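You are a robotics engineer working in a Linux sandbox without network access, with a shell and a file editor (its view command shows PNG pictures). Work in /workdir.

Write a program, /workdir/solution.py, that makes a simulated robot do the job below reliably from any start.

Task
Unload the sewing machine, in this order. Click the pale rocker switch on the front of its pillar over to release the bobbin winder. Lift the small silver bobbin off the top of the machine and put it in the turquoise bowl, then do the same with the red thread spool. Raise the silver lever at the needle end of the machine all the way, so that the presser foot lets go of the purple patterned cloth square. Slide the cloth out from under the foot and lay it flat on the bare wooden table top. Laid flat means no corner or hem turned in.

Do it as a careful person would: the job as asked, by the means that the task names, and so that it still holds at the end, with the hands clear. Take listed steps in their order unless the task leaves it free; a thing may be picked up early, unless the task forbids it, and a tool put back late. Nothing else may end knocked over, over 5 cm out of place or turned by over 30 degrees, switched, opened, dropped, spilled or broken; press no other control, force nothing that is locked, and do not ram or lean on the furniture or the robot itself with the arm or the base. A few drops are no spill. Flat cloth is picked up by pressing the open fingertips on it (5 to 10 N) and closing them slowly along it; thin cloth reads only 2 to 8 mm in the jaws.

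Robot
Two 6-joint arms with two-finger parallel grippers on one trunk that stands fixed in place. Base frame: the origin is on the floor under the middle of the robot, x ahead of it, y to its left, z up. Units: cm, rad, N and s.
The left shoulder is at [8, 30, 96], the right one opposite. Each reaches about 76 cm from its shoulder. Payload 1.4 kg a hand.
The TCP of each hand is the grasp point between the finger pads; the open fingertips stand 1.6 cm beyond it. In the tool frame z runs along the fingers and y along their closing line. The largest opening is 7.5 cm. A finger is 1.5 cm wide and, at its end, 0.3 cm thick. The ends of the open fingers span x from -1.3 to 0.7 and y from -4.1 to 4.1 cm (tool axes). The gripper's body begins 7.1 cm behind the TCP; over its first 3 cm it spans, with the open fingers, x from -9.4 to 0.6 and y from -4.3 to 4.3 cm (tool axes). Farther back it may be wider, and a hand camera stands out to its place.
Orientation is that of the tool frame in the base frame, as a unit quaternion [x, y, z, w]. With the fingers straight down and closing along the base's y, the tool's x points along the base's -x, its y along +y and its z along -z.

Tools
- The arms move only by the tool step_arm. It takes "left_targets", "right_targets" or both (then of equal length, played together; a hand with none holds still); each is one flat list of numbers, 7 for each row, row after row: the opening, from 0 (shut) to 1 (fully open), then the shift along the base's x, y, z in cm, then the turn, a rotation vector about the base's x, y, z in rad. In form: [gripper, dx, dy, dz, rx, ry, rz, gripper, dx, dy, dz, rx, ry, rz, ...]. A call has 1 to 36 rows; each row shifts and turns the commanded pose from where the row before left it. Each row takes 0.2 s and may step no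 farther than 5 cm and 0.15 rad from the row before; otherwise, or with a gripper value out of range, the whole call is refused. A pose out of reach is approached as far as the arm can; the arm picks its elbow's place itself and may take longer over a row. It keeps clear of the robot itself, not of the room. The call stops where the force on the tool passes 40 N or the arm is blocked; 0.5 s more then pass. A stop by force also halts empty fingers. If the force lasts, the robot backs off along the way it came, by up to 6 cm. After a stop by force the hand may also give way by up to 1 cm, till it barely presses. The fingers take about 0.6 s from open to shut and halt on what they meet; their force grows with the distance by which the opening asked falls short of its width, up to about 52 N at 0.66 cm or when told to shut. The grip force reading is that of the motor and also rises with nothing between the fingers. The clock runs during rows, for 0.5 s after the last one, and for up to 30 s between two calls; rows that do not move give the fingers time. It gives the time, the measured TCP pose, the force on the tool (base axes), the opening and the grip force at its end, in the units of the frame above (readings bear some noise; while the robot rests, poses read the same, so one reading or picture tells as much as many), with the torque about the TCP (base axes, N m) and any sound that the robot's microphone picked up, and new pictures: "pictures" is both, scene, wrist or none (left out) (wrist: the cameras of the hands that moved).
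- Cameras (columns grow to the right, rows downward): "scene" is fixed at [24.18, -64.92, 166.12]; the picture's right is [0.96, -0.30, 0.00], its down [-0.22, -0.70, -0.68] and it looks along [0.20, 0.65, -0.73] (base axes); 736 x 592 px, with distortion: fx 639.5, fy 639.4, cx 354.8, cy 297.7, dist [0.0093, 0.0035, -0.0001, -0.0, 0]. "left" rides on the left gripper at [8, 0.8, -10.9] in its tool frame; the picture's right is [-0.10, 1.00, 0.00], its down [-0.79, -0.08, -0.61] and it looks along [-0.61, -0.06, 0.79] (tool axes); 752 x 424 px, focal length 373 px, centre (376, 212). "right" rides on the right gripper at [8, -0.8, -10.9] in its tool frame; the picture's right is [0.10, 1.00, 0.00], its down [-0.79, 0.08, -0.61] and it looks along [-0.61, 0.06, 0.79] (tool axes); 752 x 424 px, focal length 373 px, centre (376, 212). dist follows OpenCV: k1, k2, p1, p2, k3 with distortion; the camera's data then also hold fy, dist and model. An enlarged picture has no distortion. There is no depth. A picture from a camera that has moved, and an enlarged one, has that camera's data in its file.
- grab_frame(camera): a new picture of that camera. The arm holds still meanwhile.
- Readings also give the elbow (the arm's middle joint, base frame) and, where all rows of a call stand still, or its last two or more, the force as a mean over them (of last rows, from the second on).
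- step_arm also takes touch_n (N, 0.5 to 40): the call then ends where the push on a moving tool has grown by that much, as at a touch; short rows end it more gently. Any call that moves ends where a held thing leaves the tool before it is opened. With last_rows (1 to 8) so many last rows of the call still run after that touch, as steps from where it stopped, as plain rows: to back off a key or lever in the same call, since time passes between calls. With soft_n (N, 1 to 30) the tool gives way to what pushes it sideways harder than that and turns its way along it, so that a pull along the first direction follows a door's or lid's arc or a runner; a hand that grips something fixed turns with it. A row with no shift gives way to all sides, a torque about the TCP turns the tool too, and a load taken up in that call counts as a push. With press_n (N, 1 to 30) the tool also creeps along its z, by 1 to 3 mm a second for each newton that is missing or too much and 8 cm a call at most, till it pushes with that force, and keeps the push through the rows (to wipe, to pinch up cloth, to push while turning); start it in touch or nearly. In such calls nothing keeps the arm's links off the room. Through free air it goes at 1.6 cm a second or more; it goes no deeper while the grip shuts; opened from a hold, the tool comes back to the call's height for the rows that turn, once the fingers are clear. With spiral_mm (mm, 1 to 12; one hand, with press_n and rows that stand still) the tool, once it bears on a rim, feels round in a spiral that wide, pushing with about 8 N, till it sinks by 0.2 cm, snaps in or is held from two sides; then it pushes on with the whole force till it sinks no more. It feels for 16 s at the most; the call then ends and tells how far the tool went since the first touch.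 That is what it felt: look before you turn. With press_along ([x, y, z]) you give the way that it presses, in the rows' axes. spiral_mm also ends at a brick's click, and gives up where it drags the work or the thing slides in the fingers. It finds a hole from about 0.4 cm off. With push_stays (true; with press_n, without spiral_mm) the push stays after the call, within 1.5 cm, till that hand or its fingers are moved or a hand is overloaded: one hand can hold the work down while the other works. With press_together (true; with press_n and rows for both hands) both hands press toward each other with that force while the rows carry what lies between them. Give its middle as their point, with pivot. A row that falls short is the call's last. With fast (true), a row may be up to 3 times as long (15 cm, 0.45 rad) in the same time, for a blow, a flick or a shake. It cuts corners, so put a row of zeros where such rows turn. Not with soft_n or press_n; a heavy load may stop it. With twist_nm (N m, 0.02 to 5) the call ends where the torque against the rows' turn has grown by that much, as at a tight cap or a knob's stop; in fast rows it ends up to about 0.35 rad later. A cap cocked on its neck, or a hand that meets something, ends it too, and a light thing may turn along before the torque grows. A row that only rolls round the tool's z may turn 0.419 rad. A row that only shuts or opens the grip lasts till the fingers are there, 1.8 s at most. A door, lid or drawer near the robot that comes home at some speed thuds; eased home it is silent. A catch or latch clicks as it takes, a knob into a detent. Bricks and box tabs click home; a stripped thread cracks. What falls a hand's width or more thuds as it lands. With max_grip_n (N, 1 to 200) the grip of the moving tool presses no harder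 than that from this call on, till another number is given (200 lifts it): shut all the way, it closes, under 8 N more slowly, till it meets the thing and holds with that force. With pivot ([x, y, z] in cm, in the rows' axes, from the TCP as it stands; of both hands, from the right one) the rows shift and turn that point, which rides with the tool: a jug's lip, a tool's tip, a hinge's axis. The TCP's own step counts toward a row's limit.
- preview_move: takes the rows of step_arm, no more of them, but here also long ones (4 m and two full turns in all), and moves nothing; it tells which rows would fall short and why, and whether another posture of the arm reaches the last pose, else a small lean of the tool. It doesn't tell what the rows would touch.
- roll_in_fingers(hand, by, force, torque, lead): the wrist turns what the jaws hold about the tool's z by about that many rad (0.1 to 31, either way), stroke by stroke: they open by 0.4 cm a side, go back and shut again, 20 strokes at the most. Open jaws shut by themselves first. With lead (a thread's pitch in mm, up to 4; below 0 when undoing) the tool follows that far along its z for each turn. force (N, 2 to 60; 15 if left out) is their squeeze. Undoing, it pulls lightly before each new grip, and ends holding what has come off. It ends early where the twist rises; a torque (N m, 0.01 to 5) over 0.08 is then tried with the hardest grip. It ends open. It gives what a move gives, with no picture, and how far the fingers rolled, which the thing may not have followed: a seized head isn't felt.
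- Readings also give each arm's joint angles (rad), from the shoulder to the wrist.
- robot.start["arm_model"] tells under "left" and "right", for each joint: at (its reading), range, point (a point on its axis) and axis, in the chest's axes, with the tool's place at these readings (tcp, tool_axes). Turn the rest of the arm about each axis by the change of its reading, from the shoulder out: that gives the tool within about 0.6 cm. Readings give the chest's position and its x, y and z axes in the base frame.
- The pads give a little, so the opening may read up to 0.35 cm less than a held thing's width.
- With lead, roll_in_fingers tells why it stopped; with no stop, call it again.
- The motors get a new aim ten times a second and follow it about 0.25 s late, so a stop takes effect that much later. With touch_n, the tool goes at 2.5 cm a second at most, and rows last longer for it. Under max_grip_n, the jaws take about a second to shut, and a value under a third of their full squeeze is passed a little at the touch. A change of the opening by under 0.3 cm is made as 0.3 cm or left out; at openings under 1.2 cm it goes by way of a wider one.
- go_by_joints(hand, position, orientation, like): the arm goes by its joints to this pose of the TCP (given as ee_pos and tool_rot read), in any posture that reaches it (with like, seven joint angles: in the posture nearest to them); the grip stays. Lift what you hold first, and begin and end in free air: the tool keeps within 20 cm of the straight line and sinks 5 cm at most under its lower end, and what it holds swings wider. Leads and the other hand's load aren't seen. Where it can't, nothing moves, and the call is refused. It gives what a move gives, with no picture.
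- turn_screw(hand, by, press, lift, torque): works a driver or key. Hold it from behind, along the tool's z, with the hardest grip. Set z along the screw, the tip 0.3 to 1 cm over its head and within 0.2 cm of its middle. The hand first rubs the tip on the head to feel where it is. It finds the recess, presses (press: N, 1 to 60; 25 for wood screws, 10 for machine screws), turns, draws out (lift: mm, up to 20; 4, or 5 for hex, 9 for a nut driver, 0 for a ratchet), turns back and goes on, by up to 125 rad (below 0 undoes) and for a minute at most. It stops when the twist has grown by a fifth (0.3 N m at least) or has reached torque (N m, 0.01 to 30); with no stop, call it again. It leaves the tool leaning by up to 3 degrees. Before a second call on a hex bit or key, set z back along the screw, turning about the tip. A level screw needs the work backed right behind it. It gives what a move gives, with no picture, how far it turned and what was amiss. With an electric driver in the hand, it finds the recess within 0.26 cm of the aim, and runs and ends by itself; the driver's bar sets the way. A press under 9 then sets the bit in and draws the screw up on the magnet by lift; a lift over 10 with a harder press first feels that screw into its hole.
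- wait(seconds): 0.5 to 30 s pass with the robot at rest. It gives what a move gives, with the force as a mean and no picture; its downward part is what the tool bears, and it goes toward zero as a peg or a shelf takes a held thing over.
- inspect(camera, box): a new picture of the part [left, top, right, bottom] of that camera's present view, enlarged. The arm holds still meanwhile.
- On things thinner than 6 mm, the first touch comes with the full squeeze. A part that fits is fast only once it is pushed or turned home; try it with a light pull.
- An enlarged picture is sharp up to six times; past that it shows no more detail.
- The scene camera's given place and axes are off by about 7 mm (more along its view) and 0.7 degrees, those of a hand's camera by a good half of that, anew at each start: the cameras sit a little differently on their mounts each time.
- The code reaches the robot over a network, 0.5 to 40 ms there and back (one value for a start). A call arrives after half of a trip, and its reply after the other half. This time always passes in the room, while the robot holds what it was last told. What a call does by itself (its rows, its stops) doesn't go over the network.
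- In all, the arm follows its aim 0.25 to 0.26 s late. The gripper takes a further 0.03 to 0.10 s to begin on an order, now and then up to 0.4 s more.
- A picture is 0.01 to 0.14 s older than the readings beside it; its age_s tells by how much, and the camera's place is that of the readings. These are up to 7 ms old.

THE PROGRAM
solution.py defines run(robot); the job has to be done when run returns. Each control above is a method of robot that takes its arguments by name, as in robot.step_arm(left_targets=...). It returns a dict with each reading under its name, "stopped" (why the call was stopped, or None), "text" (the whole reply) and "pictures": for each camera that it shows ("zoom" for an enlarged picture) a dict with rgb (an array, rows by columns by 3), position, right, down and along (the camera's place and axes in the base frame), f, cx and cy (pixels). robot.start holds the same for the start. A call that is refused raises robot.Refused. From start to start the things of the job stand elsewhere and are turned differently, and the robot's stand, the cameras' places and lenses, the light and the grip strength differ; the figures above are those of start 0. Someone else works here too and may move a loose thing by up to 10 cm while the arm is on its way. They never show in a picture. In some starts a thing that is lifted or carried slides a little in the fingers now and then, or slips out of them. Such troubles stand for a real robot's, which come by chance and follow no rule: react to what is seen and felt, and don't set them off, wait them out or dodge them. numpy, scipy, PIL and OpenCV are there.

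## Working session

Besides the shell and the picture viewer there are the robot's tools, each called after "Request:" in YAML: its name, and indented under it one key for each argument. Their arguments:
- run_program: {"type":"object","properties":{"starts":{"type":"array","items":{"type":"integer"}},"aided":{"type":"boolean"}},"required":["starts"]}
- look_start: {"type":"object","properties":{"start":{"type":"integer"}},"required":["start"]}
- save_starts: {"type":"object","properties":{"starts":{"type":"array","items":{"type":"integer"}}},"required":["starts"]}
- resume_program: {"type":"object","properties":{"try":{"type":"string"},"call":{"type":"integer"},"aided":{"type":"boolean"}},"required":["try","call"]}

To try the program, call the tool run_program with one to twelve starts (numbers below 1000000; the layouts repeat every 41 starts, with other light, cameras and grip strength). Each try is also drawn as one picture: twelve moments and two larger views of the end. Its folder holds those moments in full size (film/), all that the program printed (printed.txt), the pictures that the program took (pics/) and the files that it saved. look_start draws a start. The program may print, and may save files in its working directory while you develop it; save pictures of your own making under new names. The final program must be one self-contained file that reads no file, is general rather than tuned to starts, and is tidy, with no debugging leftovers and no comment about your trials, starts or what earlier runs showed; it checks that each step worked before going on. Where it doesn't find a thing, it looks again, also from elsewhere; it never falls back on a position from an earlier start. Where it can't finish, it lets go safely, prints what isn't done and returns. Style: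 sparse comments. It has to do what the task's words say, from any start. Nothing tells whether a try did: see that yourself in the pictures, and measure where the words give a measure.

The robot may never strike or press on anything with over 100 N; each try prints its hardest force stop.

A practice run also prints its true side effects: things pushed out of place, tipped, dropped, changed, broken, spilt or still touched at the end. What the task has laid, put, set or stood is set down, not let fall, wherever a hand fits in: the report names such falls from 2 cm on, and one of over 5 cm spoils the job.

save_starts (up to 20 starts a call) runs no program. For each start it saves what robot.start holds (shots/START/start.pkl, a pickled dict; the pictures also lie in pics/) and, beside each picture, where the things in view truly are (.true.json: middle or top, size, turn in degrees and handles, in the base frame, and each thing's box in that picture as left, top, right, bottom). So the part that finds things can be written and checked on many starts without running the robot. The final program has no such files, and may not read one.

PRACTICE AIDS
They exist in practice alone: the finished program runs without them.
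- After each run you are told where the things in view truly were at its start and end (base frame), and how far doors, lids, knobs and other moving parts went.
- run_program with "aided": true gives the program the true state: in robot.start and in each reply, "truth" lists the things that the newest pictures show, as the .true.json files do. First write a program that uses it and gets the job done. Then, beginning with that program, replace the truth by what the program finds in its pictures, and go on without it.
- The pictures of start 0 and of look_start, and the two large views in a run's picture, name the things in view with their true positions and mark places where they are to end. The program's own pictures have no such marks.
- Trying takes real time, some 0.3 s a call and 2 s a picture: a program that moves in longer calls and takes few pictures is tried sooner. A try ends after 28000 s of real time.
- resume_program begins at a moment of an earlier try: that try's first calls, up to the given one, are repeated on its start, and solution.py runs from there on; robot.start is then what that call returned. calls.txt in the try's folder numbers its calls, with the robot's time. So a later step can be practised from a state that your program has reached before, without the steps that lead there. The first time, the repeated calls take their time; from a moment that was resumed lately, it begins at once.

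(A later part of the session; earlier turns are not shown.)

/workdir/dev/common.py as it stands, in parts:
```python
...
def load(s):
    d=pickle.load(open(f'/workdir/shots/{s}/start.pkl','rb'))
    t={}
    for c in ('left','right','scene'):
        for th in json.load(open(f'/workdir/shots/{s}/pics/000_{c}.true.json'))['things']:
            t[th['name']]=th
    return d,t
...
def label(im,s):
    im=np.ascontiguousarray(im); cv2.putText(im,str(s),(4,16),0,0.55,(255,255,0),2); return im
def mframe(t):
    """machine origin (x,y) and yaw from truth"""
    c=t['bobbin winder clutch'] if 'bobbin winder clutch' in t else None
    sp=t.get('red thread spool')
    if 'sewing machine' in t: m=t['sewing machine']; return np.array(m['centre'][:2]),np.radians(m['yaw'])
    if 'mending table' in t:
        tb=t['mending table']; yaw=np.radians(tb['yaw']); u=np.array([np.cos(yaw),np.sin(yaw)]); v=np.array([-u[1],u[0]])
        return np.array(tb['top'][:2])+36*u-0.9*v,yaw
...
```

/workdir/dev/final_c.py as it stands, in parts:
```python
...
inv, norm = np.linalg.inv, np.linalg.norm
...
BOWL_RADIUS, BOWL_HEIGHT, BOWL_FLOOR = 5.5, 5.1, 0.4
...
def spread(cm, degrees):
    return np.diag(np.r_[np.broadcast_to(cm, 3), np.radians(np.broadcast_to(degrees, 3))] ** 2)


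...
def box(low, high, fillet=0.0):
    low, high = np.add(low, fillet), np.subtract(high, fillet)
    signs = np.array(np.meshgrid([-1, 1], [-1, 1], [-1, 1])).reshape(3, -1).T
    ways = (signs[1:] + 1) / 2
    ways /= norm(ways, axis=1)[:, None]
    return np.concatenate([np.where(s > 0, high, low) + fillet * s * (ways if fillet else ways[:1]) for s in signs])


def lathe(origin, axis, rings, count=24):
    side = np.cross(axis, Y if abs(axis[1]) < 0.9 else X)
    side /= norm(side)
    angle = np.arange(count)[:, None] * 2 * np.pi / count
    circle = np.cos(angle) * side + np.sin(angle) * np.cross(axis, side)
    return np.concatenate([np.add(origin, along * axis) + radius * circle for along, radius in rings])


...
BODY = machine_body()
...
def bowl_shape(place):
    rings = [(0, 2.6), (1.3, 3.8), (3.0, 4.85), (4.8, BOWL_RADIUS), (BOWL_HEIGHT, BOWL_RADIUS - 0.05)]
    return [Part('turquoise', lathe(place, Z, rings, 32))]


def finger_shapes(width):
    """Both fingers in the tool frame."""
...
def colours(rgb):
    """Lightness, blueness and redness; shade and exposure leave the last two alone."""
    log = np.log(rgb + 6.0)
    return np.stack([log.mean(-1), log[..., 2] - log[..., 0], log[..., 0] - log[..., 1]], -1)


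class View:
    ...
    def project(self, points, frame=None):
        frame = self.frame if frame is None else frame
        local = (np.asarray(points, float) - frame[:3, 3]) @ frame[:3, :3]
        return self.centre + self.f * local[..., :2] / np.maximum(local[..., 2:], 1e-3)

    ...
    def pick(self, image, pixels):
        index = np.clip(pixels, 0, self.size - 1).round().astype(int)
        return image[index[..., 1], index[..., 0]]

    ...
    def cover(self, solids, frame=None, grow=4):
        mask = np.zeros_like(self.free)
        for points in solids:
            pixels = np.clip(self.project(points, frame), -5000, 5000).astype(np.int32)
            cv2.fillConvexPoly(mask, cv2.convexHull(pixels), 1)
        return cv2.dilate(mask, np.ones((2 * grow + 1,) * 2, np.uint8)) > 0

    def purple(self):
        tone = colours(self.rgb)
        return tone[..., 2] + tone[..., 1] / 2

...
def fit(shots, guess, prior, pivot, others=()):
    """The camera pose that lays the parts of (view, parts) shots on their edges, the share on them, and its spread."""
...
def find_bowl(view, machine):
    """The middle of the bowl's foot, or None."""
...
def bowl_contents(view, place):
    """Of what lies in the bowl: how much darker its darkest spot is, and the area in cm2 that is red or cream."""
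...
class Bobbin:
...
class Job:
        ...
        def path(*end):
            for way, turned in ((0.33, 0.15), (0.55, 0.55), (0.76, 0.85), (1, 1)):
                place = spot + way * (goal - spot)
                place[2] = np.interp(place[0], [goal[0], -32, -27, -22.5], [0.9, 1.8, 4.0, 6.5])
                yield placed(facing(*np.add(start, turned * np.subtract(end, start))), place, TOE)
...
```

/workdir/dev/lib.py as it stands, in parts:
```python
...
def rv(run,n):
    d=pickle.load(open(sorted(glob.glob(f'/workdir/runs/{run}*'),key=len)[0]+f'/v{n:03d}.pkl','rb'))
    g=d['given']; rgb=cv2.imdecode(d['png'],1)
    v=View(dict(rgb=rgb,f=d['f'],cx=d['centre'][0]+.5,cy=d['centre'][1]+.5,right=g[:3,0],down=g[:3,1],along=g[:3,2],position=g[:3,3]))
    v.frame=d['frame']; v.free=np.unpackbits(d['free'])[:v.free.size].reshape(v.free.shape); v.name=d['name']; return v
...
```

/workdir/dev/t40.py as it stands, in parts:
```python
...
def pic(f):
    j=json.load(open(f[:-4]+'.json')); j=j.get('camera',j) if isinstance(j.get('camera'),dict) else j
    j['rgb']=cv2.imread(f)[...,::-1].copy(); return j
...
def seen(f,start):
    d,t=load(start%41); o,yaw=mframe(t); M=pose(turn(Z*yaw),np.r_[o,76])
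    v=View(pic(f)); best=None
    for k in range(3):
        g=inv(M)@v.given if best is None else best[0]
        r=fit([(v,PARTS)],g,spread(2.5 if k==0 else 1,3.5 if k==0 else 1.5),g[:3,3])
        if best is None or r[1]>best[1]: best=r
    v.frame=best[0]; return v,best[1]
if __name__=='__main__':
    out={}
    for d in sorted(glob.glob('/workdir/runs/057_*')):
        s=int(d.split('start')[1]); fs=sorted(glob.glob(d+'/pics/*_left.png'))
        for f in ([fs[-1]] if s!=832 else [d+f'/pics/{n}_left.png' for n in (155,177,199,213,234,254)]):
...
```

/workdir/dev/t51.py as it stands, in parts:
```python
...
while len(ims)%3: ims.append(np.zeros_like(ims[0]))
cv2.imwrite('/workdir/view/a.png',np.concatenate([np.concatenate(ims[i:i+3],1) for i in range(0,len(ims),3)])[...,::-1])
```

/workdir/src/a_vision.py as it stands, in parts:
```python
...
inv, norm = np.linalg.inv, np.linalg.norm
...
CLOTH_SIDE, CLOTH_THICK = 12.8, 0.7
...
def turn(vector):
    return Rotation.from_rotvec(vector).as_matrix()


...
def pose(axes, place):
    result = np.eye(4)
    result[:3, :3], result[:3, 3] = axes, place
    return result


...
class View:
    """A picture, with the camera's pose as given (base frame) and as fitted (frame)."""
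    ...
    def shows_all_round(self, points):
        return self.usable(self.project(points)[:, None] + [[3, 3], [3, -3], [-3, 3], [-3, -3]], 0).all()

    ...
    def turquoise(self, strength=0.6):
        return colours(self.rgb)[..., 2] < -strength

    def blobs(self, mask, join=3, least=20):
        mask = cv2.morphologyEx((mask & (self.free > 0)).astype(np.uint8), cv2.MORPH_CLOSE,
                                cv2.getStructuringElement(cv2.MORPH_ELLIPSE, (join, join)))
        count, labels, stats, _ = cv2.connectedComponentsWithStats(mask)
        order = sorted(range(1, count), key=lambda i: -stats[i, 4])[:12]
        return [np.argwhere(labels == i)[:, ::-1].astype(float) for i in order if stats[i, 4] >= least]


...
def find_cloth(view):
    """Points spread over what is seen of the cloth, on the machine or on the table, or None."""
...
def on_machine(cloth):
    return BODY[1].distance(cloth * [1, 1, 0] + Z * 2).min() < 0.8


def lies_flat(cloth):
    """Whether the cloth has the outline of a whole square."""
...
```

```bash
cd /workdir/dev && sed -n '/^def colours/,/^$/p' ../src/a_vision.py; sed -n '/^def bowl_shape/,/^$/p' ../src/a_vision.py; grep -n "^BOWL" ../src/a_vision.py; cat > t52.py <<'E'
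from t40 import *
out=[]
for d in sorted(glob.glob('/workdir/runs/0[4-7]*_start*')):
    if os.path.exists(d+'/dev.txt') and 'STATE 1 ' not in open(d+'/dev.txt',errors='ignore').read(): continue
    s=int(d.split('start')[1].split('_')[0]); fs=sorted(glob.glob(d+'/pics/*_right.png'))
    if len(fs)<25: continue
    _,t=load(s%41); o,yaw=mframe(t); M=pose(turn(Z*yaw),np.r_[o,76]); got=[]
    for f in fs[6:]:
        p=pic(f); g=np.array(p['position'])
        if g[2]>76+27 or p['along'][2]>-0.5: continue
        v=View(p); v.frame=inv(M)@v.given
        b=v.blobs(v.turquoise(),9,6000)
        if b and g[2]>76+17: got.append(f)
    out.append((d,s,got)); print(d[14:],[f[-13:-10] for f in got],flush=True)
pickle.dump(out,open('bowls.pkl','wb'))
E
sed -i '1a import os' t52.py; time python3 t52.py | tail -100
```

```text
def colours(rgb):
    """Lightness, blueness and redness; shade and exposure leave the last two alone."""
    log = np.log(rgb + 6.0)
    return np.stack([log.mean(-1), log[..., 2] - log[..., 0], log[..., 0] - log[..., 1]], -1)

def bowl_shape(place):
    rings = [(0, 2.6), (1.3, 3.8), (3.0, 4.85), (4.8, BOWL_RADIUS), (BOWL_HEIGHT, BOWL_RADIUS - 0.05)]
    return [Part('turquoise', lathe(place, Z, rings, 32))]

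32:BOWL_RADIUS, BOWL_HEIGHT, BOWL_FLOOR = 5.5, 5.1, 0.4
054_start123 []
054_start124 []
054_start127 ['057', '065', '082', '090']
054_start129 []
054_start131 ['059', '067', '086', '094']
054_start146 ['050', '059', '077', '085']
054_start150 []
054_start153 ['052', '060', '081', '089']
054_start163 []
057_start832 ['057', '065', '084', '092']
057_start833 []
057_start835 []
057_start836 ['055', '063', '086', '094']
057_start837 []
057_start848 []
057_start849 ['065', '073', '093', '101']
057_start851 ['050', '058', '077', '085']
057_start852 ['050', '058', '078', '086']
057_start853 ['055', '063', '083', '091']
057_start854 []
057_start855 ['055', '064', '085', '093']
064_start1231 []
064_start1234 ['063', '071', '088', '096']
064_start1238 ['053', '061', '081', '089']
064_start1242 ['052', '060', '080', '088']
064_start1253 ['053', '061', '080', '088']
064_start1260 ['051', '059', '079', '087']
064_start1266 []
064_start1267 []
064_start1268 []
064_start1269 ['063', '071', '092', '100']
066_start1234 ['053', '062', '085', '093']
066_start1238 ['060', '068', '087', '095']
066_start1260 ['052', '060', '080', '088']
067_start1238 ['057', '066', '091', '099']
067_start1275 ['060', '068', '087', '095']
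069_start214834 ['061', '070', '094', '102']
069_start338700 []
069_start347274 ['052', '061', '078', '086']
069_start43056 []
069_start485791 ['054', '062', '081', '089']
069_start629664 []
069_start716188 []
069_start73780 []
069_start840959 ['057', '065', '085', '093']
069_start875979 ['061', '069', '097']
069_start880066 []
069_start931714 ['063', '071', '088', '096']
071_start123457 []
071_start19364 ['052', '060', '082', '090']
071_start250001 ['057', '065', '084', '092']
071_start333331 []
071_start444449 ['054', '063', '084', '092']
071_start502 []
071_start555557 ['065', '073', '094', '102']
071_start65537 ['059', '067', '090', '099']
071_start666679 ['052', '061', '080', '088']
071_start777781 ['051', '059', '086']
071_start7781 ['056', '064', '087', '095']
071_start999983 []
072_start250001 ['063', '072', '091', '100']
072_start555557 ['056', '065', '083', '092']
072_start7781 ['054', '063', '081', '090']
072_start999983 []
real	0m25.923s
user	0m23.315s
sys	0m1.248s
```

```bash
cd /workdir/dev && sed -i "s/p\['along'\]\[2\]>-0.5/p['along'][2]>-0.15/; s/g\[2\]>76+17/g[2]>76+14.5/" t52.py && python3 t52.py | awk '{print NF-1, $0}' | sort -n | awk '$1!=4' | cut -c1-120
```

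```text
5 054_start123 ['018', '050', '059', '076', '084']
5 054_start131 ['059', '067', '086', '088', '094']
5 054_start150 ['018', '052', '060', '081', '089']
5 054_start163 ['018', '061', '070', '091', '099']
5 057_start833 ['018', '054', '063', '080', '088']
5 057_start837 ['018', '060', '068', '090', '098']
5 057_start854 ['018', '059', '068', '091', '099']
5 064_start1231 ['018', '053', '062', '097', '105']
5 069_start338700 ['018', '057', '065', '085', '093']
5 069_start629664 ['018', '062', '070', '091', '099']
5 069_start716188 ['018', '056', '065', '085', '094']
5 069_start73780 ['051', '053', '059', '077', '085']
5 069_start880066 ['018', '054', '063', '080', '089']
5 072_start999983 ['018', '053', '063', '082', '091']
6 054_start127 ['057', '059', '065', '082', '085', '090']
6 054_start129 ['057', '059', '065', '083', '086', '092']
6 054_start146 ['050', '053', '059', '077', '080', '085']
6 054_start153 ['052', '054', '060', '081', '083', '089']
6 057_start836 ['055', '057', '063', '086', '089', '094']
6 057_start848 ['057', '059', '065', '083', '086', '091']
6 057_start849 ['065', '067', '073', '093', '095', '101']
6 057_start851 ['050', '052', '058', '077', '079', '085']
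6 057_start852 ['050', '052', '058', '078', '080', '086']
6 057_start853 ['055', '058', '063', '083', '085', '091']
6 057_start855 ['055', '058', '064', '085', '087', '093']
6 064_start1234 ['063', '065', '071', '088', '091', '096']
6 064_start1238 ['053', '056', '061', '081', '083', '089']
6 064_start1242 ['052', '054', '060', '080', '082', '088']
6 064_start1253 ['053', '055', '061', '080', '082', '088']
6 064_start1260 ['051', '054', '059', '079', '081', '087']
6 064_start1267 ['060', '062', '068', '087', '089', '095']
6 064_start1268 ['061', '064', '069', '088', '090', '096']
6 064_start1269 ['063', '065', '071', '092', '094', '100']
6 066_start1234 ['053', '056', '062', '085', '087', '093']
6 066_start1238 ['060', '062', '068', '087', '089', '095']
6 066_start1260 ['052', '054', '060', '080', '082', '088']
6 067_start1238 ['057', '060', '066', '091', '094', '099']
6 067_start1275 ['060', '062', '068', '087', '089', '095']
6 069_start214834 ['061', '064', '070', '094', '097', '102']
6 069_start347274 ['052', '055', '061', '078', '081', '086']
6 069_start43056 ['049', '052', '058', '076', '079', '085']
6 069_start485791 ['054', '056', '062', '081', '083', '089']
6 069_start840959 ['057', '059', '065', '085', '087', '093']
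6 069_start931714 ['063', '065', '071', '088', '091', '096']
6 071_start123457 ['052', '054', '060', '085', '088', '093']
6 071_start250001 ['057', '059', '065', '084', '086', '092']
6 071_start444449 ['054', '057', '063', '084', '086', '092']
6 071_start65537 ['059', '061', '067', '090', '093', '099']
6 071_start666679 ['052', '055', '061', '080', '083', '088']
6 071_start777781 ['051', '053', '059', '078', '080', '086']
6 071_start7781 ['056', '058', '064', '087', '090', '095']
6 072_start250001 ['063', '065', '072', '091', '093', '100']
6 072_start7781 ['054', '056', '063', '081', '083', '090']
7 057_start832 ['018', '057', '059', '065', '084', '086', '092']
7 064_start1266 ['018', '059', '061', '067', '094', '096', '102']
7 069_start875979 ['018', '061', '063', '069', '089', '091', '097']
7 071_start19364 ['018', '052', '054', '060', '082', '084', '090']
7 071_start502 ['018', '056', '058', '064', '086', '089', '094']
7 071_start555557 ['018', '065', '067', '073', '094', '096', '102']
7 071_start999983 ['018', '051', '059', '064', '109', '126', '134']
7 072_start555557 ['018', '056', '058', '065', '083', '085', '092']
```

```bash
cd /workdir/dev && cat > t53.py <<'E'
from t40 import *
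import os
rows=[]
for d,s,got in pickle.load(open('bowls.pkl','rb')):
    got=[f for f in got if f[-13:-10]>'030']
    ns=[int(f[-13:-10]) for f in got]
    if len(ns)<4: continue
    after=[f for f,n in zip(got,ns) if ns[0]+7<=n<=ns[0]+11][0]
    todo=[('empty',got[0]),('bobbin',after),('spool',got[-1])]
    if d.endswith('071_start999983'): todo.append(('bobbin',d+'/pics/109_right.png'))
    _,t=load(s%41); o,yaw=mframe(t); M=pose(turn(Z*yaw),np.r_[o,76])
    for kind,f in todo:
        v=View(pic(f)); v.frame=inv(M)@v.given
        w={'empty':2.0,'bobbin':3.2,'spool':4.1}[kind]
        mount=pose(np.array([[.1,1,0],[-.79,.08,-.61],[-.61,.06,.79]]).T,[8,-.8,-10.9])
        side=4.6; own=[p.points for p in finger_shapes(w)]+[box([-9,-side,-8],[0.9,side,-5.9])]+([Bobbin.held] if kind=='empty' else [])
        v.free[v.cover(own,mount,9)]=0
        b=find_bowl(v,BODY)
        if b is None: print('none',f); continue
        parts=bowl_shape(b); fr,q,_=fit([(v,parts)],v.frame,spread([2,2,1],1),b,BODY); v.frame=fr
        rows.append(dict(kind=kind,f=f,frame=v.frame,free=np.packbits(v.free),bowl=b,m=bowl_contents(v,b)))
pickle.dump(rows,open('bowlrows.pkl','wb'))
for kind in ('empty','bobbin','spool'):
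    r=sorted((round(float(x['m'][0]),2),round(float(x['m'][1]),1),x['f'][14:].replace('/pics/',':')[:-10]) for x in rows if x['kind']==kind)
    print(kind,len(r),r[:8],r[-4:])
E
time python3 t53.py
```

```text
none /workdir/runs/054_start123/pics/050_right.png
none /workdir/runs/054_start123/pics/059_right.png
none /workdir/runs/054_start124/pics/060_right.png
none /workdir/runs/054_start129/pics/057_right.png
none /workdir/runs/054_start129/pics/065_right.png
none /workdir/runs/054_start129/pics/092_right.png
none /workdir/runs/054_start150/pics/052_right.png
none /workdir/runs/054_start153/pics/052_right.png
none /workdir/runs/054_start153/pics/060_right.png
none /workdir/runs/054_start163/pics/061_right.png
none /workdir/runs/057_start848/pics/057_right.png
none /workdir/runs/057_start848/pics/065_right.png
none /workdir/runs/057_start848/pics/091_right.png
none /workdir/runs/057_start855/pics/055_right.png
none /workdir/runs/057_start855/pics/064_right.png
none /workdir/runs/064_start1234/pics/063_right.png
none /workdir/runs/064_start1234/pics/071_right.png
none /workdir/runs/064_start1234/pics/096_right.png
none /workdir/runs/064_start1260/pics/051_right.png
none /workdir/runs/064_start1266/pics/059_right.png
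none /workdir/runs/064_start1266/pics/067_right.png
none /workdir/runs/064_start1266/pics/102_right.png
none /workdir/runs/064_start1267/pics/068_right.png
none /workdir/runs/064_start1268/pics/096_right.png
none /workdir/runs/066_start1234/pics/053_right.png
none /workdir/runs/066_start1234/pics/062_right.png
none /workdir/runs/066_start1234/pics/093_right.png
none /workdir/runs/066_start1260/pics/060_right.png
none /workdir/runs/067_start1275/pics/060_right.png
none /workdir/runs/069_start214834/pics/061_right.png
none /workdir/runs/069_start338700/pics/065_right.png
none /workdir/runs/069_start338700/pics/093_right.png
none /workdir/runs/069_start43056/pics/049_right.png
none /workdir/runs/069_start43056/pics/085_right.png
none /workdir/runs/069_start716188/pics/056_right.png
none /workdir/runs/069_start73780/pics/059_right.png
none /workdir/runs/069_start73780/pics/085_right.png
none /workdir/runs/069_start931714/pics/063_right.png
none /workdir/runs/071_start123457/pics/052_right.png
none /workdir/runs/071_start123457/pics/060_right.png
none /workdir/runs/071_start123457/pics/093_right.png
none /workdir/runs/071_start19364/pics/052_right.png
none /workdir/runs/071_start250001/pics/065_right.png
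none /workdir/runs/071_start502/pics/094_right.png
none /workdir/runs/071_start666679/pics/061_right.png
none /workdir/runs/072_start250001/pics/072_right.png
empty 45 [(0.15, 0.0, '064_start1253:053'), (0.16, 0.0, '054_start146:050'), (0.16, 0.0, '069_start840959:057'), (0.16, 0.0, '072_start250001:063'), (0.18, 0.0, '071_start250001:057'), (0.19, 0.0, '071_start999983:051'), (0.19, 0.0, '072_start999983:053'), (0.2, 0.0, '054_start127:057')] [(0.37, 0.0, '071_start555557:065'), (0.38, 0.0, '057_start836:055'), (0.85, 0.0, '069_start485791:054'), (1.13, 0.0, '071_start65537:059')]
bobbin 49 [(0.16, 1.2, '071_start999983:059'), (0.45, 2.2, '071_start999983:109'), (0.59, 0.0, '069_start880066:063'), (0.63, 0.0, '057_start853:063'), (0.66, 0.0, '054_start127:065'), (0.68, 0.0, '071_start333331:063'), (0.69, 0.0, '064_start1242:060'), (0.69, 0.0, '067_start1275:068')] [(1.03, 0.0, '064_start1268:069'), (1.03, 2.8, '069_start629664:070'), (1.08, 0.0, '069_start43056:058'), (1.1, 0.0, '064_start1231:062')]
spool 53 [(0.41, 12.6, '054_start146:085'), (0.47, 13.4, '069_start840959:093'), (0.48, 12.2, '057_start837:098'), (0.49, 17.9, '057_start852:086'), (0.56, 17.4, '064_start1238:089'), (0.58, 17.3, '066_start1238:095'), (0.59, 17.0, '067_start1275:095'), (0.61, 15.3, '057_start851:085')] [(1.49, 14.5, '069_start875979:097'), (1.71, 12.1, '054_start153:089'), (1.75, 14.2, '064_start1267:095'), (2.18, 16.9, '054_start123:084')]
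real	0m18.672s
user	0m36.187s
sys	0m0.682s
```

```bash
cd /workdir/dev && cat > t54.py <<'E'
from t40 import *
rows=pickle.load(open('bowlrows.pkl','rb'))
def get(x):
    v=View(pic(x['f'])); v.frame=x['frame']; v.free=np.unpackbits(x['free'])[:v.free.size].reshape(v.free.shape); return v
def crop(v,b,name,extra=None):
    px=v.project(bowl_shape(b)[0].points); lo,hi=px.min(0),px.max(0); c=((lo+hi)/2).astype(int); r=int(max(hi-lo)/2*1.05)
    im=gam(v.raw,0.75).copy()
    ins=(v.cover([lathe(b, Z, [(BOWL_HEIGHT, BOWL_RADIUS - 0.9)])], grow=0) & (v.free > 0)).astype(np.uint8)
    cv2.drawContours(im,cv2.findContours(ins,0,1)[0],-1,(255,255,0),1)
    im=cv2.copyMakeBorder(im,300,300,300,300,0)[c[1]+300-r:c[1]+300+r,c[0]+300-r:c[0]+300+r]
    return label(cv2.resize(im,(250,250),interpolation=cv2.INTER_CUBIC)[::-1,::-1],name)
if __name__=='__main__':
    res=[]
    for x in rows:
        if x['kind']=='spool': continue
        v=get(x); b=x['bowl']; inside=v.cover([lathe(b, Z, [(BOWL_HEIGHT, BOWL_RADIUS - 0.9)])], grow=0) & (v.free > 0)
        pc=v.f/norm(b-v.frame[:3,3]); tone=colours(v.rgb)[inside]; med=np.median(tone,0)
        a=[((tone[:,2]>k)).sum()/pc**2 for k in (-0.3,-0.2,-0.1,-0.05)]
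        g=[((tone[:,2]>k)&(v.rgb[inside].max(-1)<170)).sum()/pc**2 for k in (-0.3,-0.2,-0.1)]
        res.append((x['kind'],x['f'][18:].replace('/pics/',':')[5:-10],np.round(x['m'],2),np.round(a,2),np.round(g,2),med.round(2),x))
    E=sorted([r for r in res if r[0]=='empty'],key=lambda r:-r[3][1]); B=sorted([r for r in res if r[0]=='bobbin'],key=lambda r:-r[3][1])
    for r in E[:9]+B[:9]: print(*r[:6])
    ims=[crop(get(r[6]),r[6]['bowl'],r[1]) for r in E[:6]+B[:6]+[r for r in E if r[2][0]>0.33][:6]]
    while len(ims)%6: ims.append(np.zeros_like(ims[0]))
    cv2.imwrite('/workdir/view/a.png',np.concatenate([np.concatenate(ims[i:i+6],1) for i in range(0,len(ims),6)])[...,::-1])
E
python3 t54.py
```

```text
empty 1231:053 [0.28 0.  ] [4.98 3.53 2.2  0.54] [0.97 0.12 0.  ] [ 4.61  0.9  -0.86]
empty 65537:059 [1.13 0.  ] [4.51 3.2  0.42 0.04] [0.58 0.05 0.  ] [ 4.49  1.03 -1.02]
empty 502:056 [0.23 0.  ] [4.53 2.88 1.39 0.17] [1.68 0.48 0.  ] [ 4.6   0.93 -0.92]
empty 875979:061 [0.25 0.  ] [3.65 2.09 0.36 0.05] [2.87 1.76 0.25] [ 4.5   0.93 -0.89]
empty 146:050 [0.16 0.  ] [2.57 1.71 0.77 0.07] [1.55 0.86 0.13] [ 4.43  0.92 -0.9 ]
empty 1242:052 [0.21 0.  ] [2.82 1.7  0.92 0.51] [1.69 0.94 0.43] [ 4.34  0.99 -0.94]
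empty 832:057 [0.24 0.  ] [2.82 1.59 0.83 0.36] [1.88 0.91 0.38] [ 4.35  1.04 -1.  ]
empty 1260:052 [0.25 0.  ] [2.47 1.54 0.63 0.29] [2.22 1.29 0.44] [ 4.22  0.89 -0.89]
empty 338700:057 [0.35 0.  ] [2.9  1.53 0.06 0.  ] [2.57 1.37 0.01] [ 4.49  1.02 -0.97]
bobbin 837:068 [0.72 3.1 ] [6.56 5.21 3.81 3.38] [6.39 5.03 3.69] [ 4.19  0.89 -0.84]
bobbin 716188:065 [0.85 2.4 ] [5.97 4.23 3.   2.72] [4.73 3.72 2.82] [ 4.48  0.91 -0.82]
bobbin 629664:070 [1.03 2.81] [4.94 4.08 3.26 2.96] [4.61 3.82 3.17] [ 4.33  0.89 -0.84]
bobbin 999983:109 [0.45 2.19] [5.75 3.86 2.62 2.43] [5.38 3.58 2.54] [ 4.39  0.88 -0.84]
bobbin 1231:062 [1.1 0. ] [5.3  3.74 2.59 1.64] [2.44 0.95 0.18] [ 4.52  0.89 -0.86]
bobbin 150:060 [0.91 1.04] [5.59 3.62 2.38 1.69] [5.25 3.42 2.21] [ 4.05  0.82 -0.8 ]
bobbin 163:070 [1.03 0.  ] [5.09 3.05 1.05 0.18] [1.97 0.54 0.19] [ 4.58  0.93 -0.86]
bobbin 19364:060 [0.82 0.  ] [4.87 3.03 1.42 0.43] [4.59 2.75 1.17] [ 4.18  0.84 -0.84]
bobbin 65537:067 [0.98 0.  ] [4.62 2.95 0.98 0.06] [2.9  1.23 0.09] [ 4.36  1.   -0.98]
```

View /workdir/view/a.png

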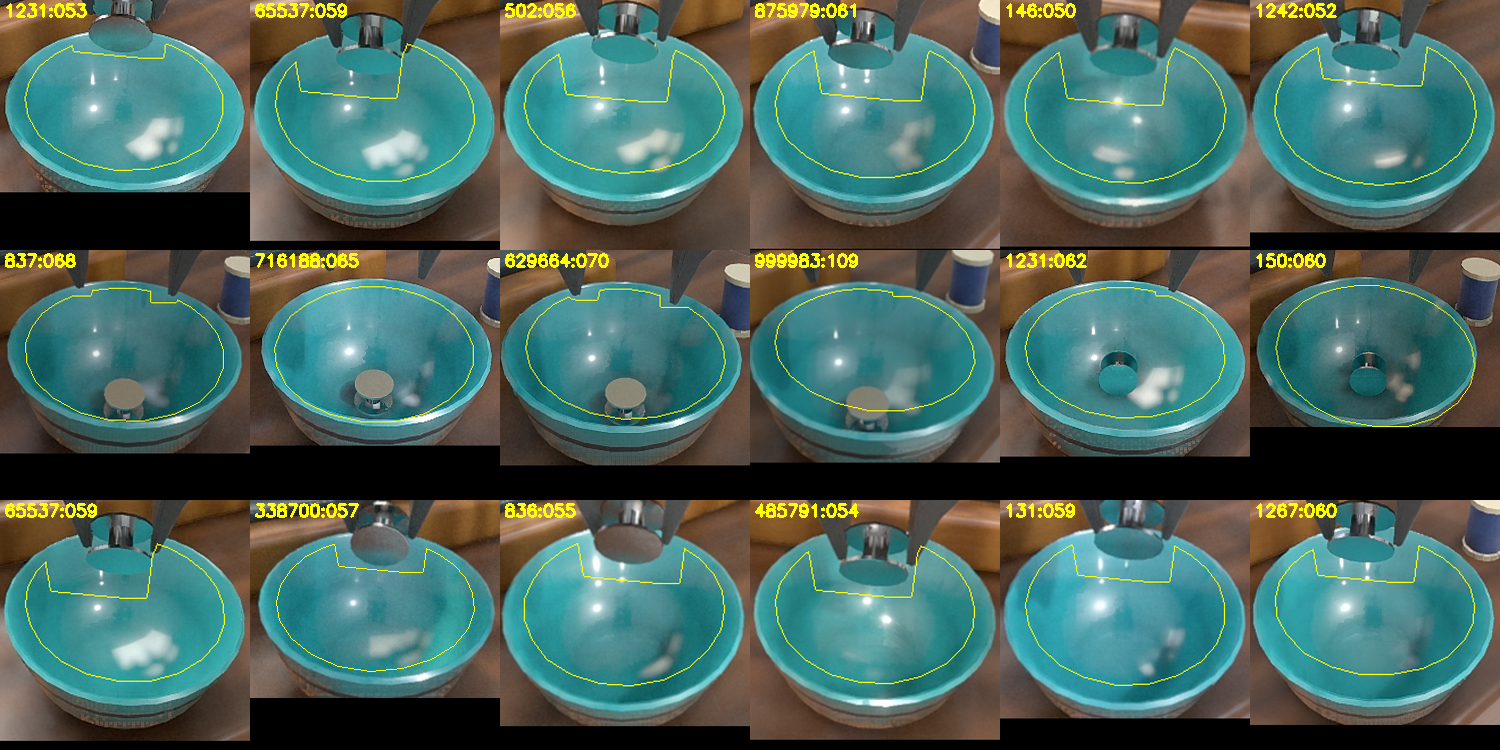

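```bash
cd /workdir/dev && grep -n "^CLOTH" ../src/a_vision.py; cat > t55.py <<'E'
from t40 import *
import os,re
out=[]
for d in sorted(glob.glob('/workdir/runs/0[3-7]*_start*')):
    s=int(d.split('start')[1].split('_')[0])
    if os.path.exists(d+'/dev.txt'):
        L=open(d+'/dev.txt',errors='ignore').read().splitlines()
        for f in sorted(glob.glob(d+'/v*.pkl')):
            n=int(f[-7:-4])
            try: v=rv(d[14:],n)
            except Exception as e: continue
            if v.name!='cloth': continue
            c=find_cloth(v)
            if c is None or on_machine(c): continue
            out.append(dict(name=d[14:].replace('_start',':')+' v%d'%n,c=c,raw=cv2.imencode('.jpg',v.raw)[1],frame=v.frame,f=v.f,centre=v.centre,whole=v.shows_all_round(c)))
    else:
        fs=sorted(glob.glob(d+'/pics/*_left.png'))
        if len(fs)<6: continue
        ns=[int(f[-12:-9]) for f in fs]
        for f,n,b in zip(fs[2:],ns[2:],ns[1:]):
            if n-b<12: continue
            try: v,q=seen(f,s)
            except Exception as e: continue
            c=find_cloth(v)
            if c is None or q<0.4 or on_machine(c): continue
            out.append(dict(name=d[14:].replace('_start',':')+' p%d'%n,c=c,raw=cv2.imencode('.jpg',v.raw)[1],frame=v.frame,f=v.f,centre=v.centre,whole=v.shows_all_round(c)))
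pickle.dump(out,open('cloths2.pkl','wb')); print(len(out))
E
time python3 t55.py; cat > t56.py <<'E'
from t40 import *
out=pickle.load(open('cloths2.pkl','rb'))
def diag(c):
    hull=c[ConvexHull(c[:,:2]).vertices,:2]; a=np.radians(np.arange(180))
    w=np.ptp(hull@[np.cos(a),np.sin(a)],axis=0).reshape(2,90); return np.sort(w[:,w.sum(0).argmax()]),w.min()
def im(x,name,S=250):
    c=x['c']; m=c.mean(0); g=np.stack(np.meshgrid(np.linspace(-11,11,S),np.linspace(11,-11,S),[0.7]),-1).reshape(S,S,3)+m*[1,1,0]
    l=(g-x['frame'][:3,3])@x['frame'][:3,:3]; px=(x['centre']+x['f']*l[...,:2]/l[...,2:]).astype(np.float32)
    i=cv2.remap(gam(cv2.imdecode(x['raw'],1),0.7),px,None,cv2.INTER_LINEAR)
    for k,t in enumerate(name): cv2.putText(i,t,(3,14+15*k),0,0.45,(255,255,0),1)
    return i
for x in out:
    x['d'],x['w']=diag(x['c']); x['ok']=lies_flat(x['c']); x['A']=ConvexHull(x['c'][:,:2]).volume/CLOTH_SIDE**2
out.sort(key=lambda x:x['d'][0])
if __name__=='__main__':
    print([ (round(x['d'][0],1),int(x['ok'])) for x in out])
    sel=[x for x in out if x['d'][0]>float(sys.argv[1])][:24]
    ims=[im(x,[x['name'],'d %.1f %.1f w %.1f A %.2f %d %d'%(*x['d'],x['w'],x['A'],x['ok'],x['whole'])]) for x in sel]
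    while len(ims)%6: ims.append(np.zeros_like(ims[0]))
    cv2.imwrite('/workdir/view/a.png',np.concatenate([np.concatenate(ims[i:i+6],1) for i in range(0,len(ims),6)])[...,::-1])
E
python3 t56.py 13.5 | sed 's/np.float64//g'
```

```text
31:CLOTH_SIDE, CLOTH_THICK = 12.8, 0.7
162
[((10.4), 0), ((11.2), 0), ((11.2), 0), ((11.3), 0), ((11.7), 0), ((12.0), 0), ((12.1), 0), ((12.2), 0), ((12.3), 0), ((12.3), 0), ((12.4), 0), ((12.7), 0), ((12.8), 0), ((12.9), 0), ((12.9), 0), ((13.6), 0), ((13.7), 0), ((13.9), 0), ((13.9), 0), ((14.0), 0), ((14.1), 0), ((14.1), 0), ((14.1), 0), ((14.1), 0), ((14.1), 0), ((14.2), 0), ((14.2), 0), ((14.3), 0), ((14.3), 0), ((14.3), 0), ((14.4), 0), ((14.4), 0), ((14.4), 0), ((14.8), 0), ((14.9), 0), ((14.9), 0), ((14.9), 0), ((15.0), 0), ((15.1), 0), ((15.2), 0), ((15.3), 0), ((15.3), 0), ((15.3), 0), ((15.4), 0), ((15.5), 0), ((15.5), 1), ((15.7), 1), ((15.7), 1), ((15.8), 0), ((15.8), 1), ((15.9), 0), ((16.0), 1), ((16.1), 1), ((16.1), 1), ((16.1), 1), ((16.1), 1), ((16.1), 1), ((16.2), 1), ((16.2), 1), ((16.2), 1), ((16.2), 1), ((16.3), 1), ((16.3), 1), ((16.3), 1), ((16.3), 1), ((16.3), 1), ((16.3), 1), ((16.3), 1), ((16.3), 1), ((16.4), 1), ((16.4), 1), ((16.4), 1), ((16.4), 1), ((16.4), 1), ((16.4), 1), ((16.4), 1), ((16.4), 1), ((16.5), 1), ((16.5), 1), ((16.5), 1), ((16.5), 1), ((16.5), 1), ((16.5), 1), ((16.6), 1), ((16.6), 1), ((16.6), 1), ((16.6), 1), ((16.6), 1), ((16.6), 1), ((16.7), 1), ((16.7), 1), ((16.7), 0), ((16.8), 1), ((16.8), 1), ((16.8), 1), ((16.8), 1), ((16.8), 1), ((16.9), 1), ((16.9), 1), ((16.9), 1), ((16.9), 1), ((16.9), 1), ((16.9), 1), ((16.9), 1), ((16.9), 1), ((16.9), 1), ((16.9), 1), ((16.9), 1), ((16.9), 1), ((16.9), 1), ((16.9), 1), ((17.0), 1), ((17.0), 1), ((17.0), 1), ((17.0), 1), ((17.0), 1), ((17.0),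 1), ((17.0), 1), ((17.0), 1), ((17.0), 1), ((17.0), 1), ((17.0), 1), ((17.0), 1), ((17.0), 1), ((17.0), 1), ((17.0), 1), ((17.0), 1), ((17.0), 1), ((17.0), 1), ((17.0), 1), ((17.0), 1), ((17.0), 1), ((17.1), 1), ((17.1), 1), ((17.1), 1), ((17.1), 1), ((17.1), 1), ((17.1), 1), ((17.1), 1), ((17.1), 1), ((17.1), 1), ((17.1), 1), ((17.1), 1), ((17.1), 1), ((17.1), 1), ((17.1), 1), ((17.1), 1), ((17.1), 1), ((17.1), 1), ((17.1), 1), ((17.2), 1), ((17.2), 1), ((17.2), 1), ((17.2), 1), ((17.2), 1), ((17.2), 1), ((17.2), 1), ((17.2), 1), ((17.3), 1), ((17.3), 1), ((17.3), 1), ((17.3), 1)]
real	0m48.312s
user	1m12.680s
sys	0m2.514s
```

View /workdir/view/a.png

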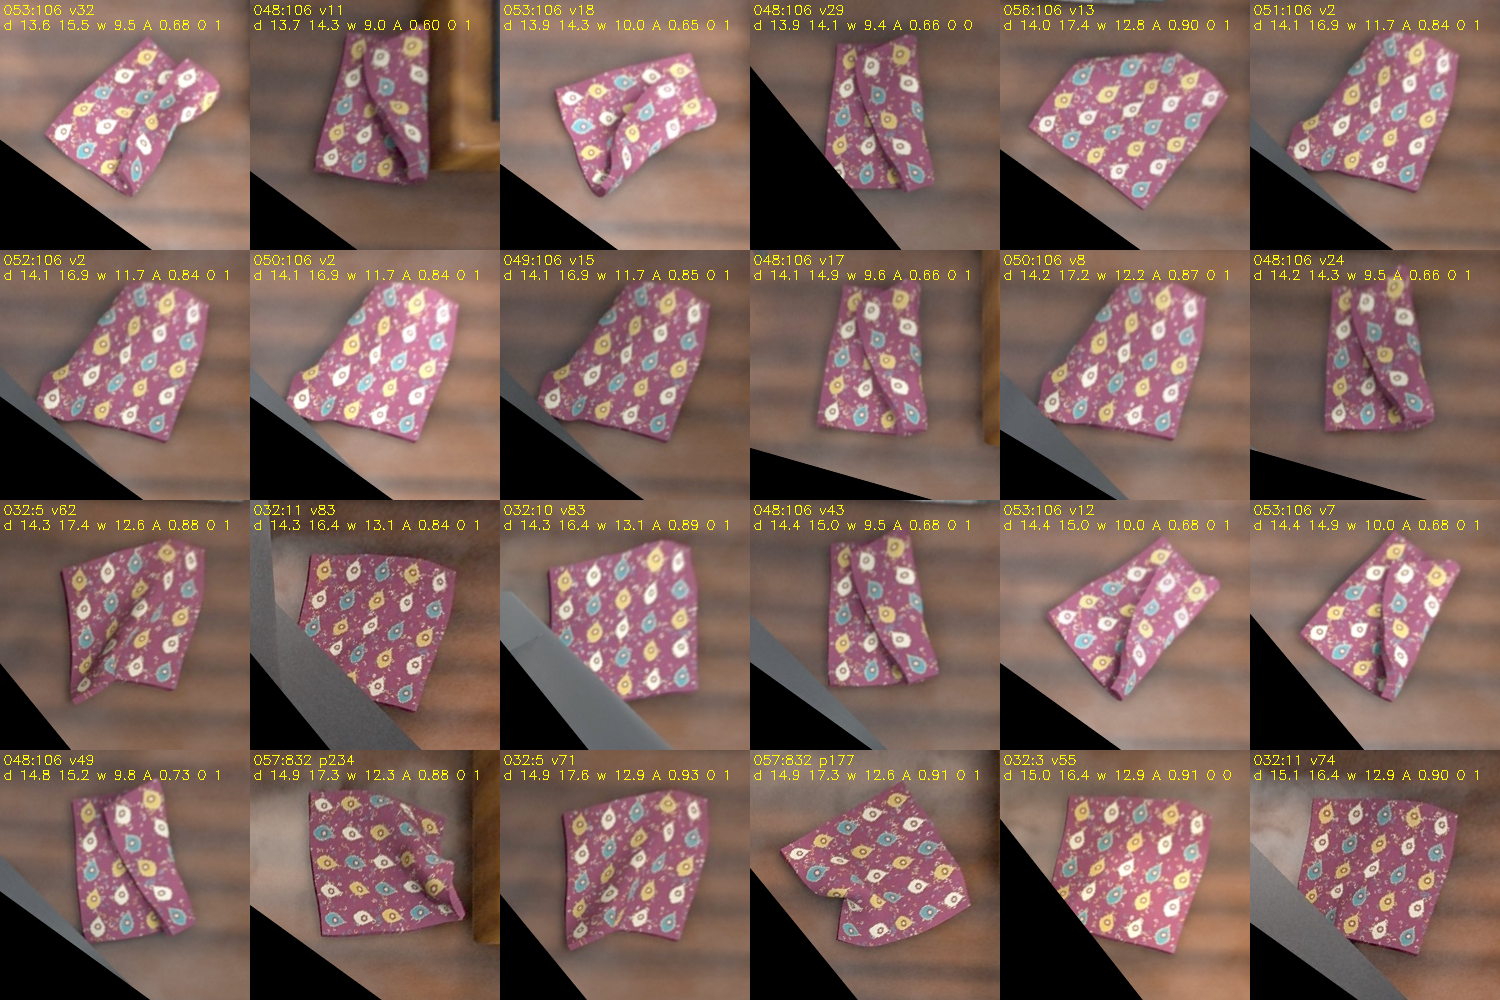

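```bash
cd /workdir/dev && python3 t56.py 15.12 >/dev/null; cp ../view/a.png ../view/b.png; python3 t56.py 16.28 > /dev/null
```

```text
(no output)
```

View /workdir/view/b.png

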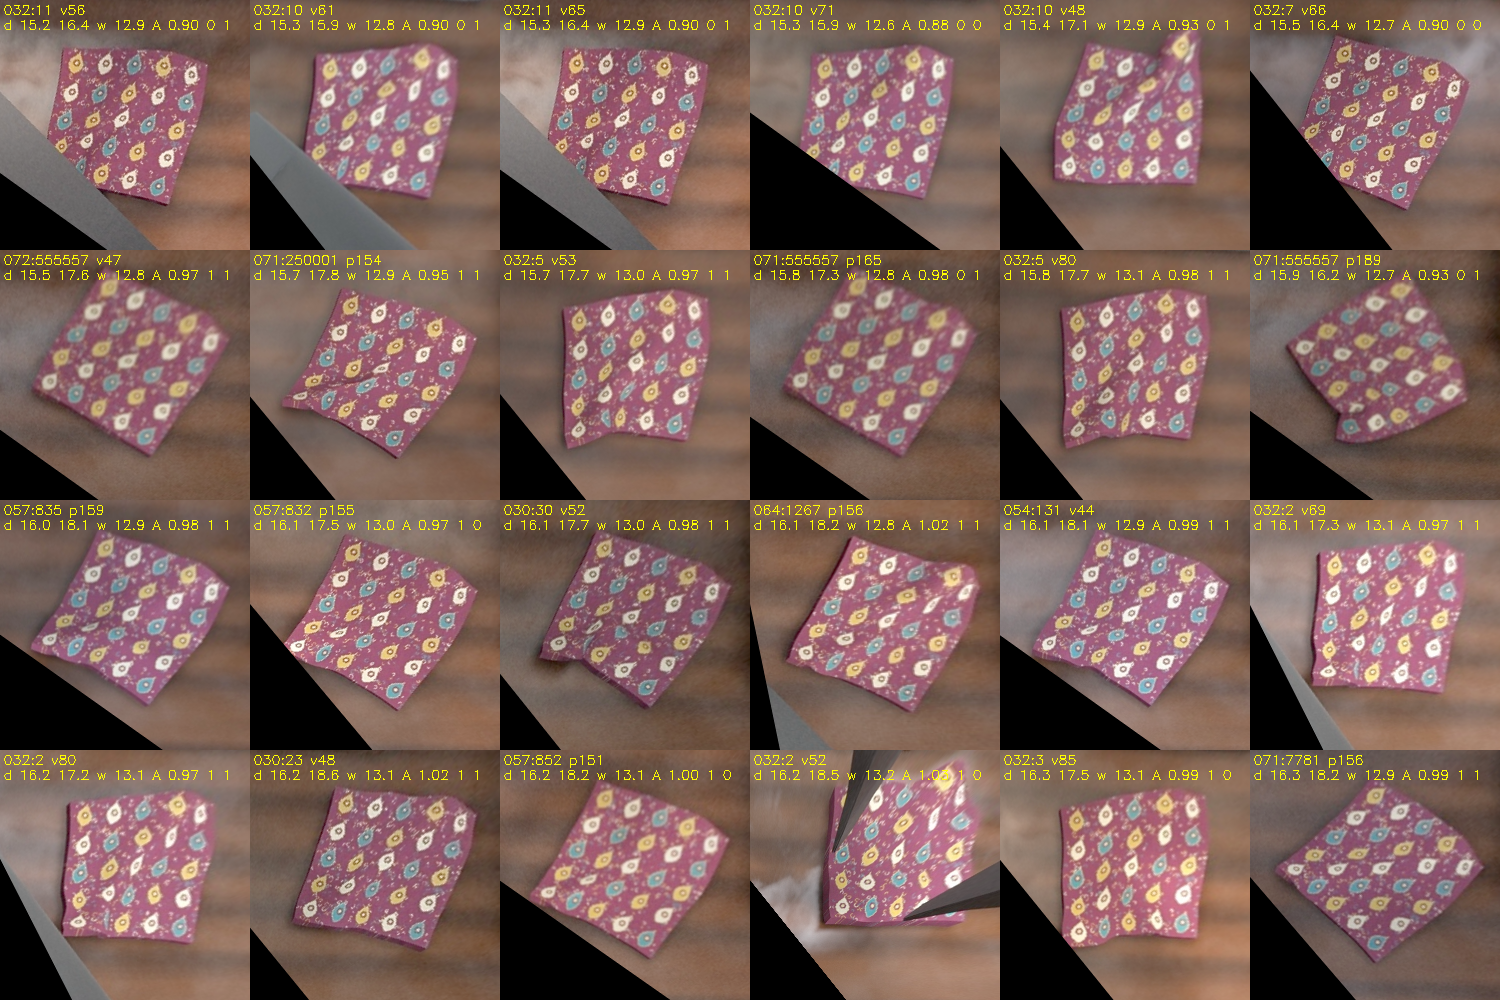

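```bash
cd /workdir/dev && cat > t57.py <<'E'
from t40 import *
ims=[]
for v in (seen('/workdir/runs/071_start555557/pics/165_left.png',555557)[0],rv('072_start555557',47),rv('072_start250001',47)):
    c=find_cloth(v); px=v.project(c); m=np.zeros(v.free.shape,np.uint8); m[px[:,1].round().astype(int),px[:,0].round().astype(int)]=1
    lo=(px.mean(0)-110).astype(int).clip(0); sl=np.s_[lo[1]:lo[1]+220,lo[0]:lo[0]+220]
    a=cv2.resize(gam(v.raw,0.7)[sl],(480,480),interpolation=cv2.INTER_CUBIC); mm=cv2.resize(m[sl],(480,480),interpolation=0)
    cv2.drawContours(a,cv2.findContours(mm,1,1)[0],-1,(0,255,0),1)
    p=cv2.resize(cv2.applyColorMap((np.clip(v.purple()[sl],0,1)*255).astype(np.uint8),cv2.COLORMAP_TURBO)[...,::-1],(480,480))
    ims.append(np.concatenate([a[::-1,::-1],p[::-1,::-1]]))
    print(np.percentile(v.pick(v.purple(),px),[10,50,75,90]),np.median(v.purple()[sl][m[sl]==0]))
cv2.imwrite('/workdir/view/a.png',np.concatenate(ims,1)[...,::-1])
E
python3 t57.py
```

```text
[0.3  0.43 0.49 0.53] 0.04633236
[0.3  0.43 0.49 0.53] 0.049071074
[0.28 0.46 0.52 0.55] 0.05314827
```

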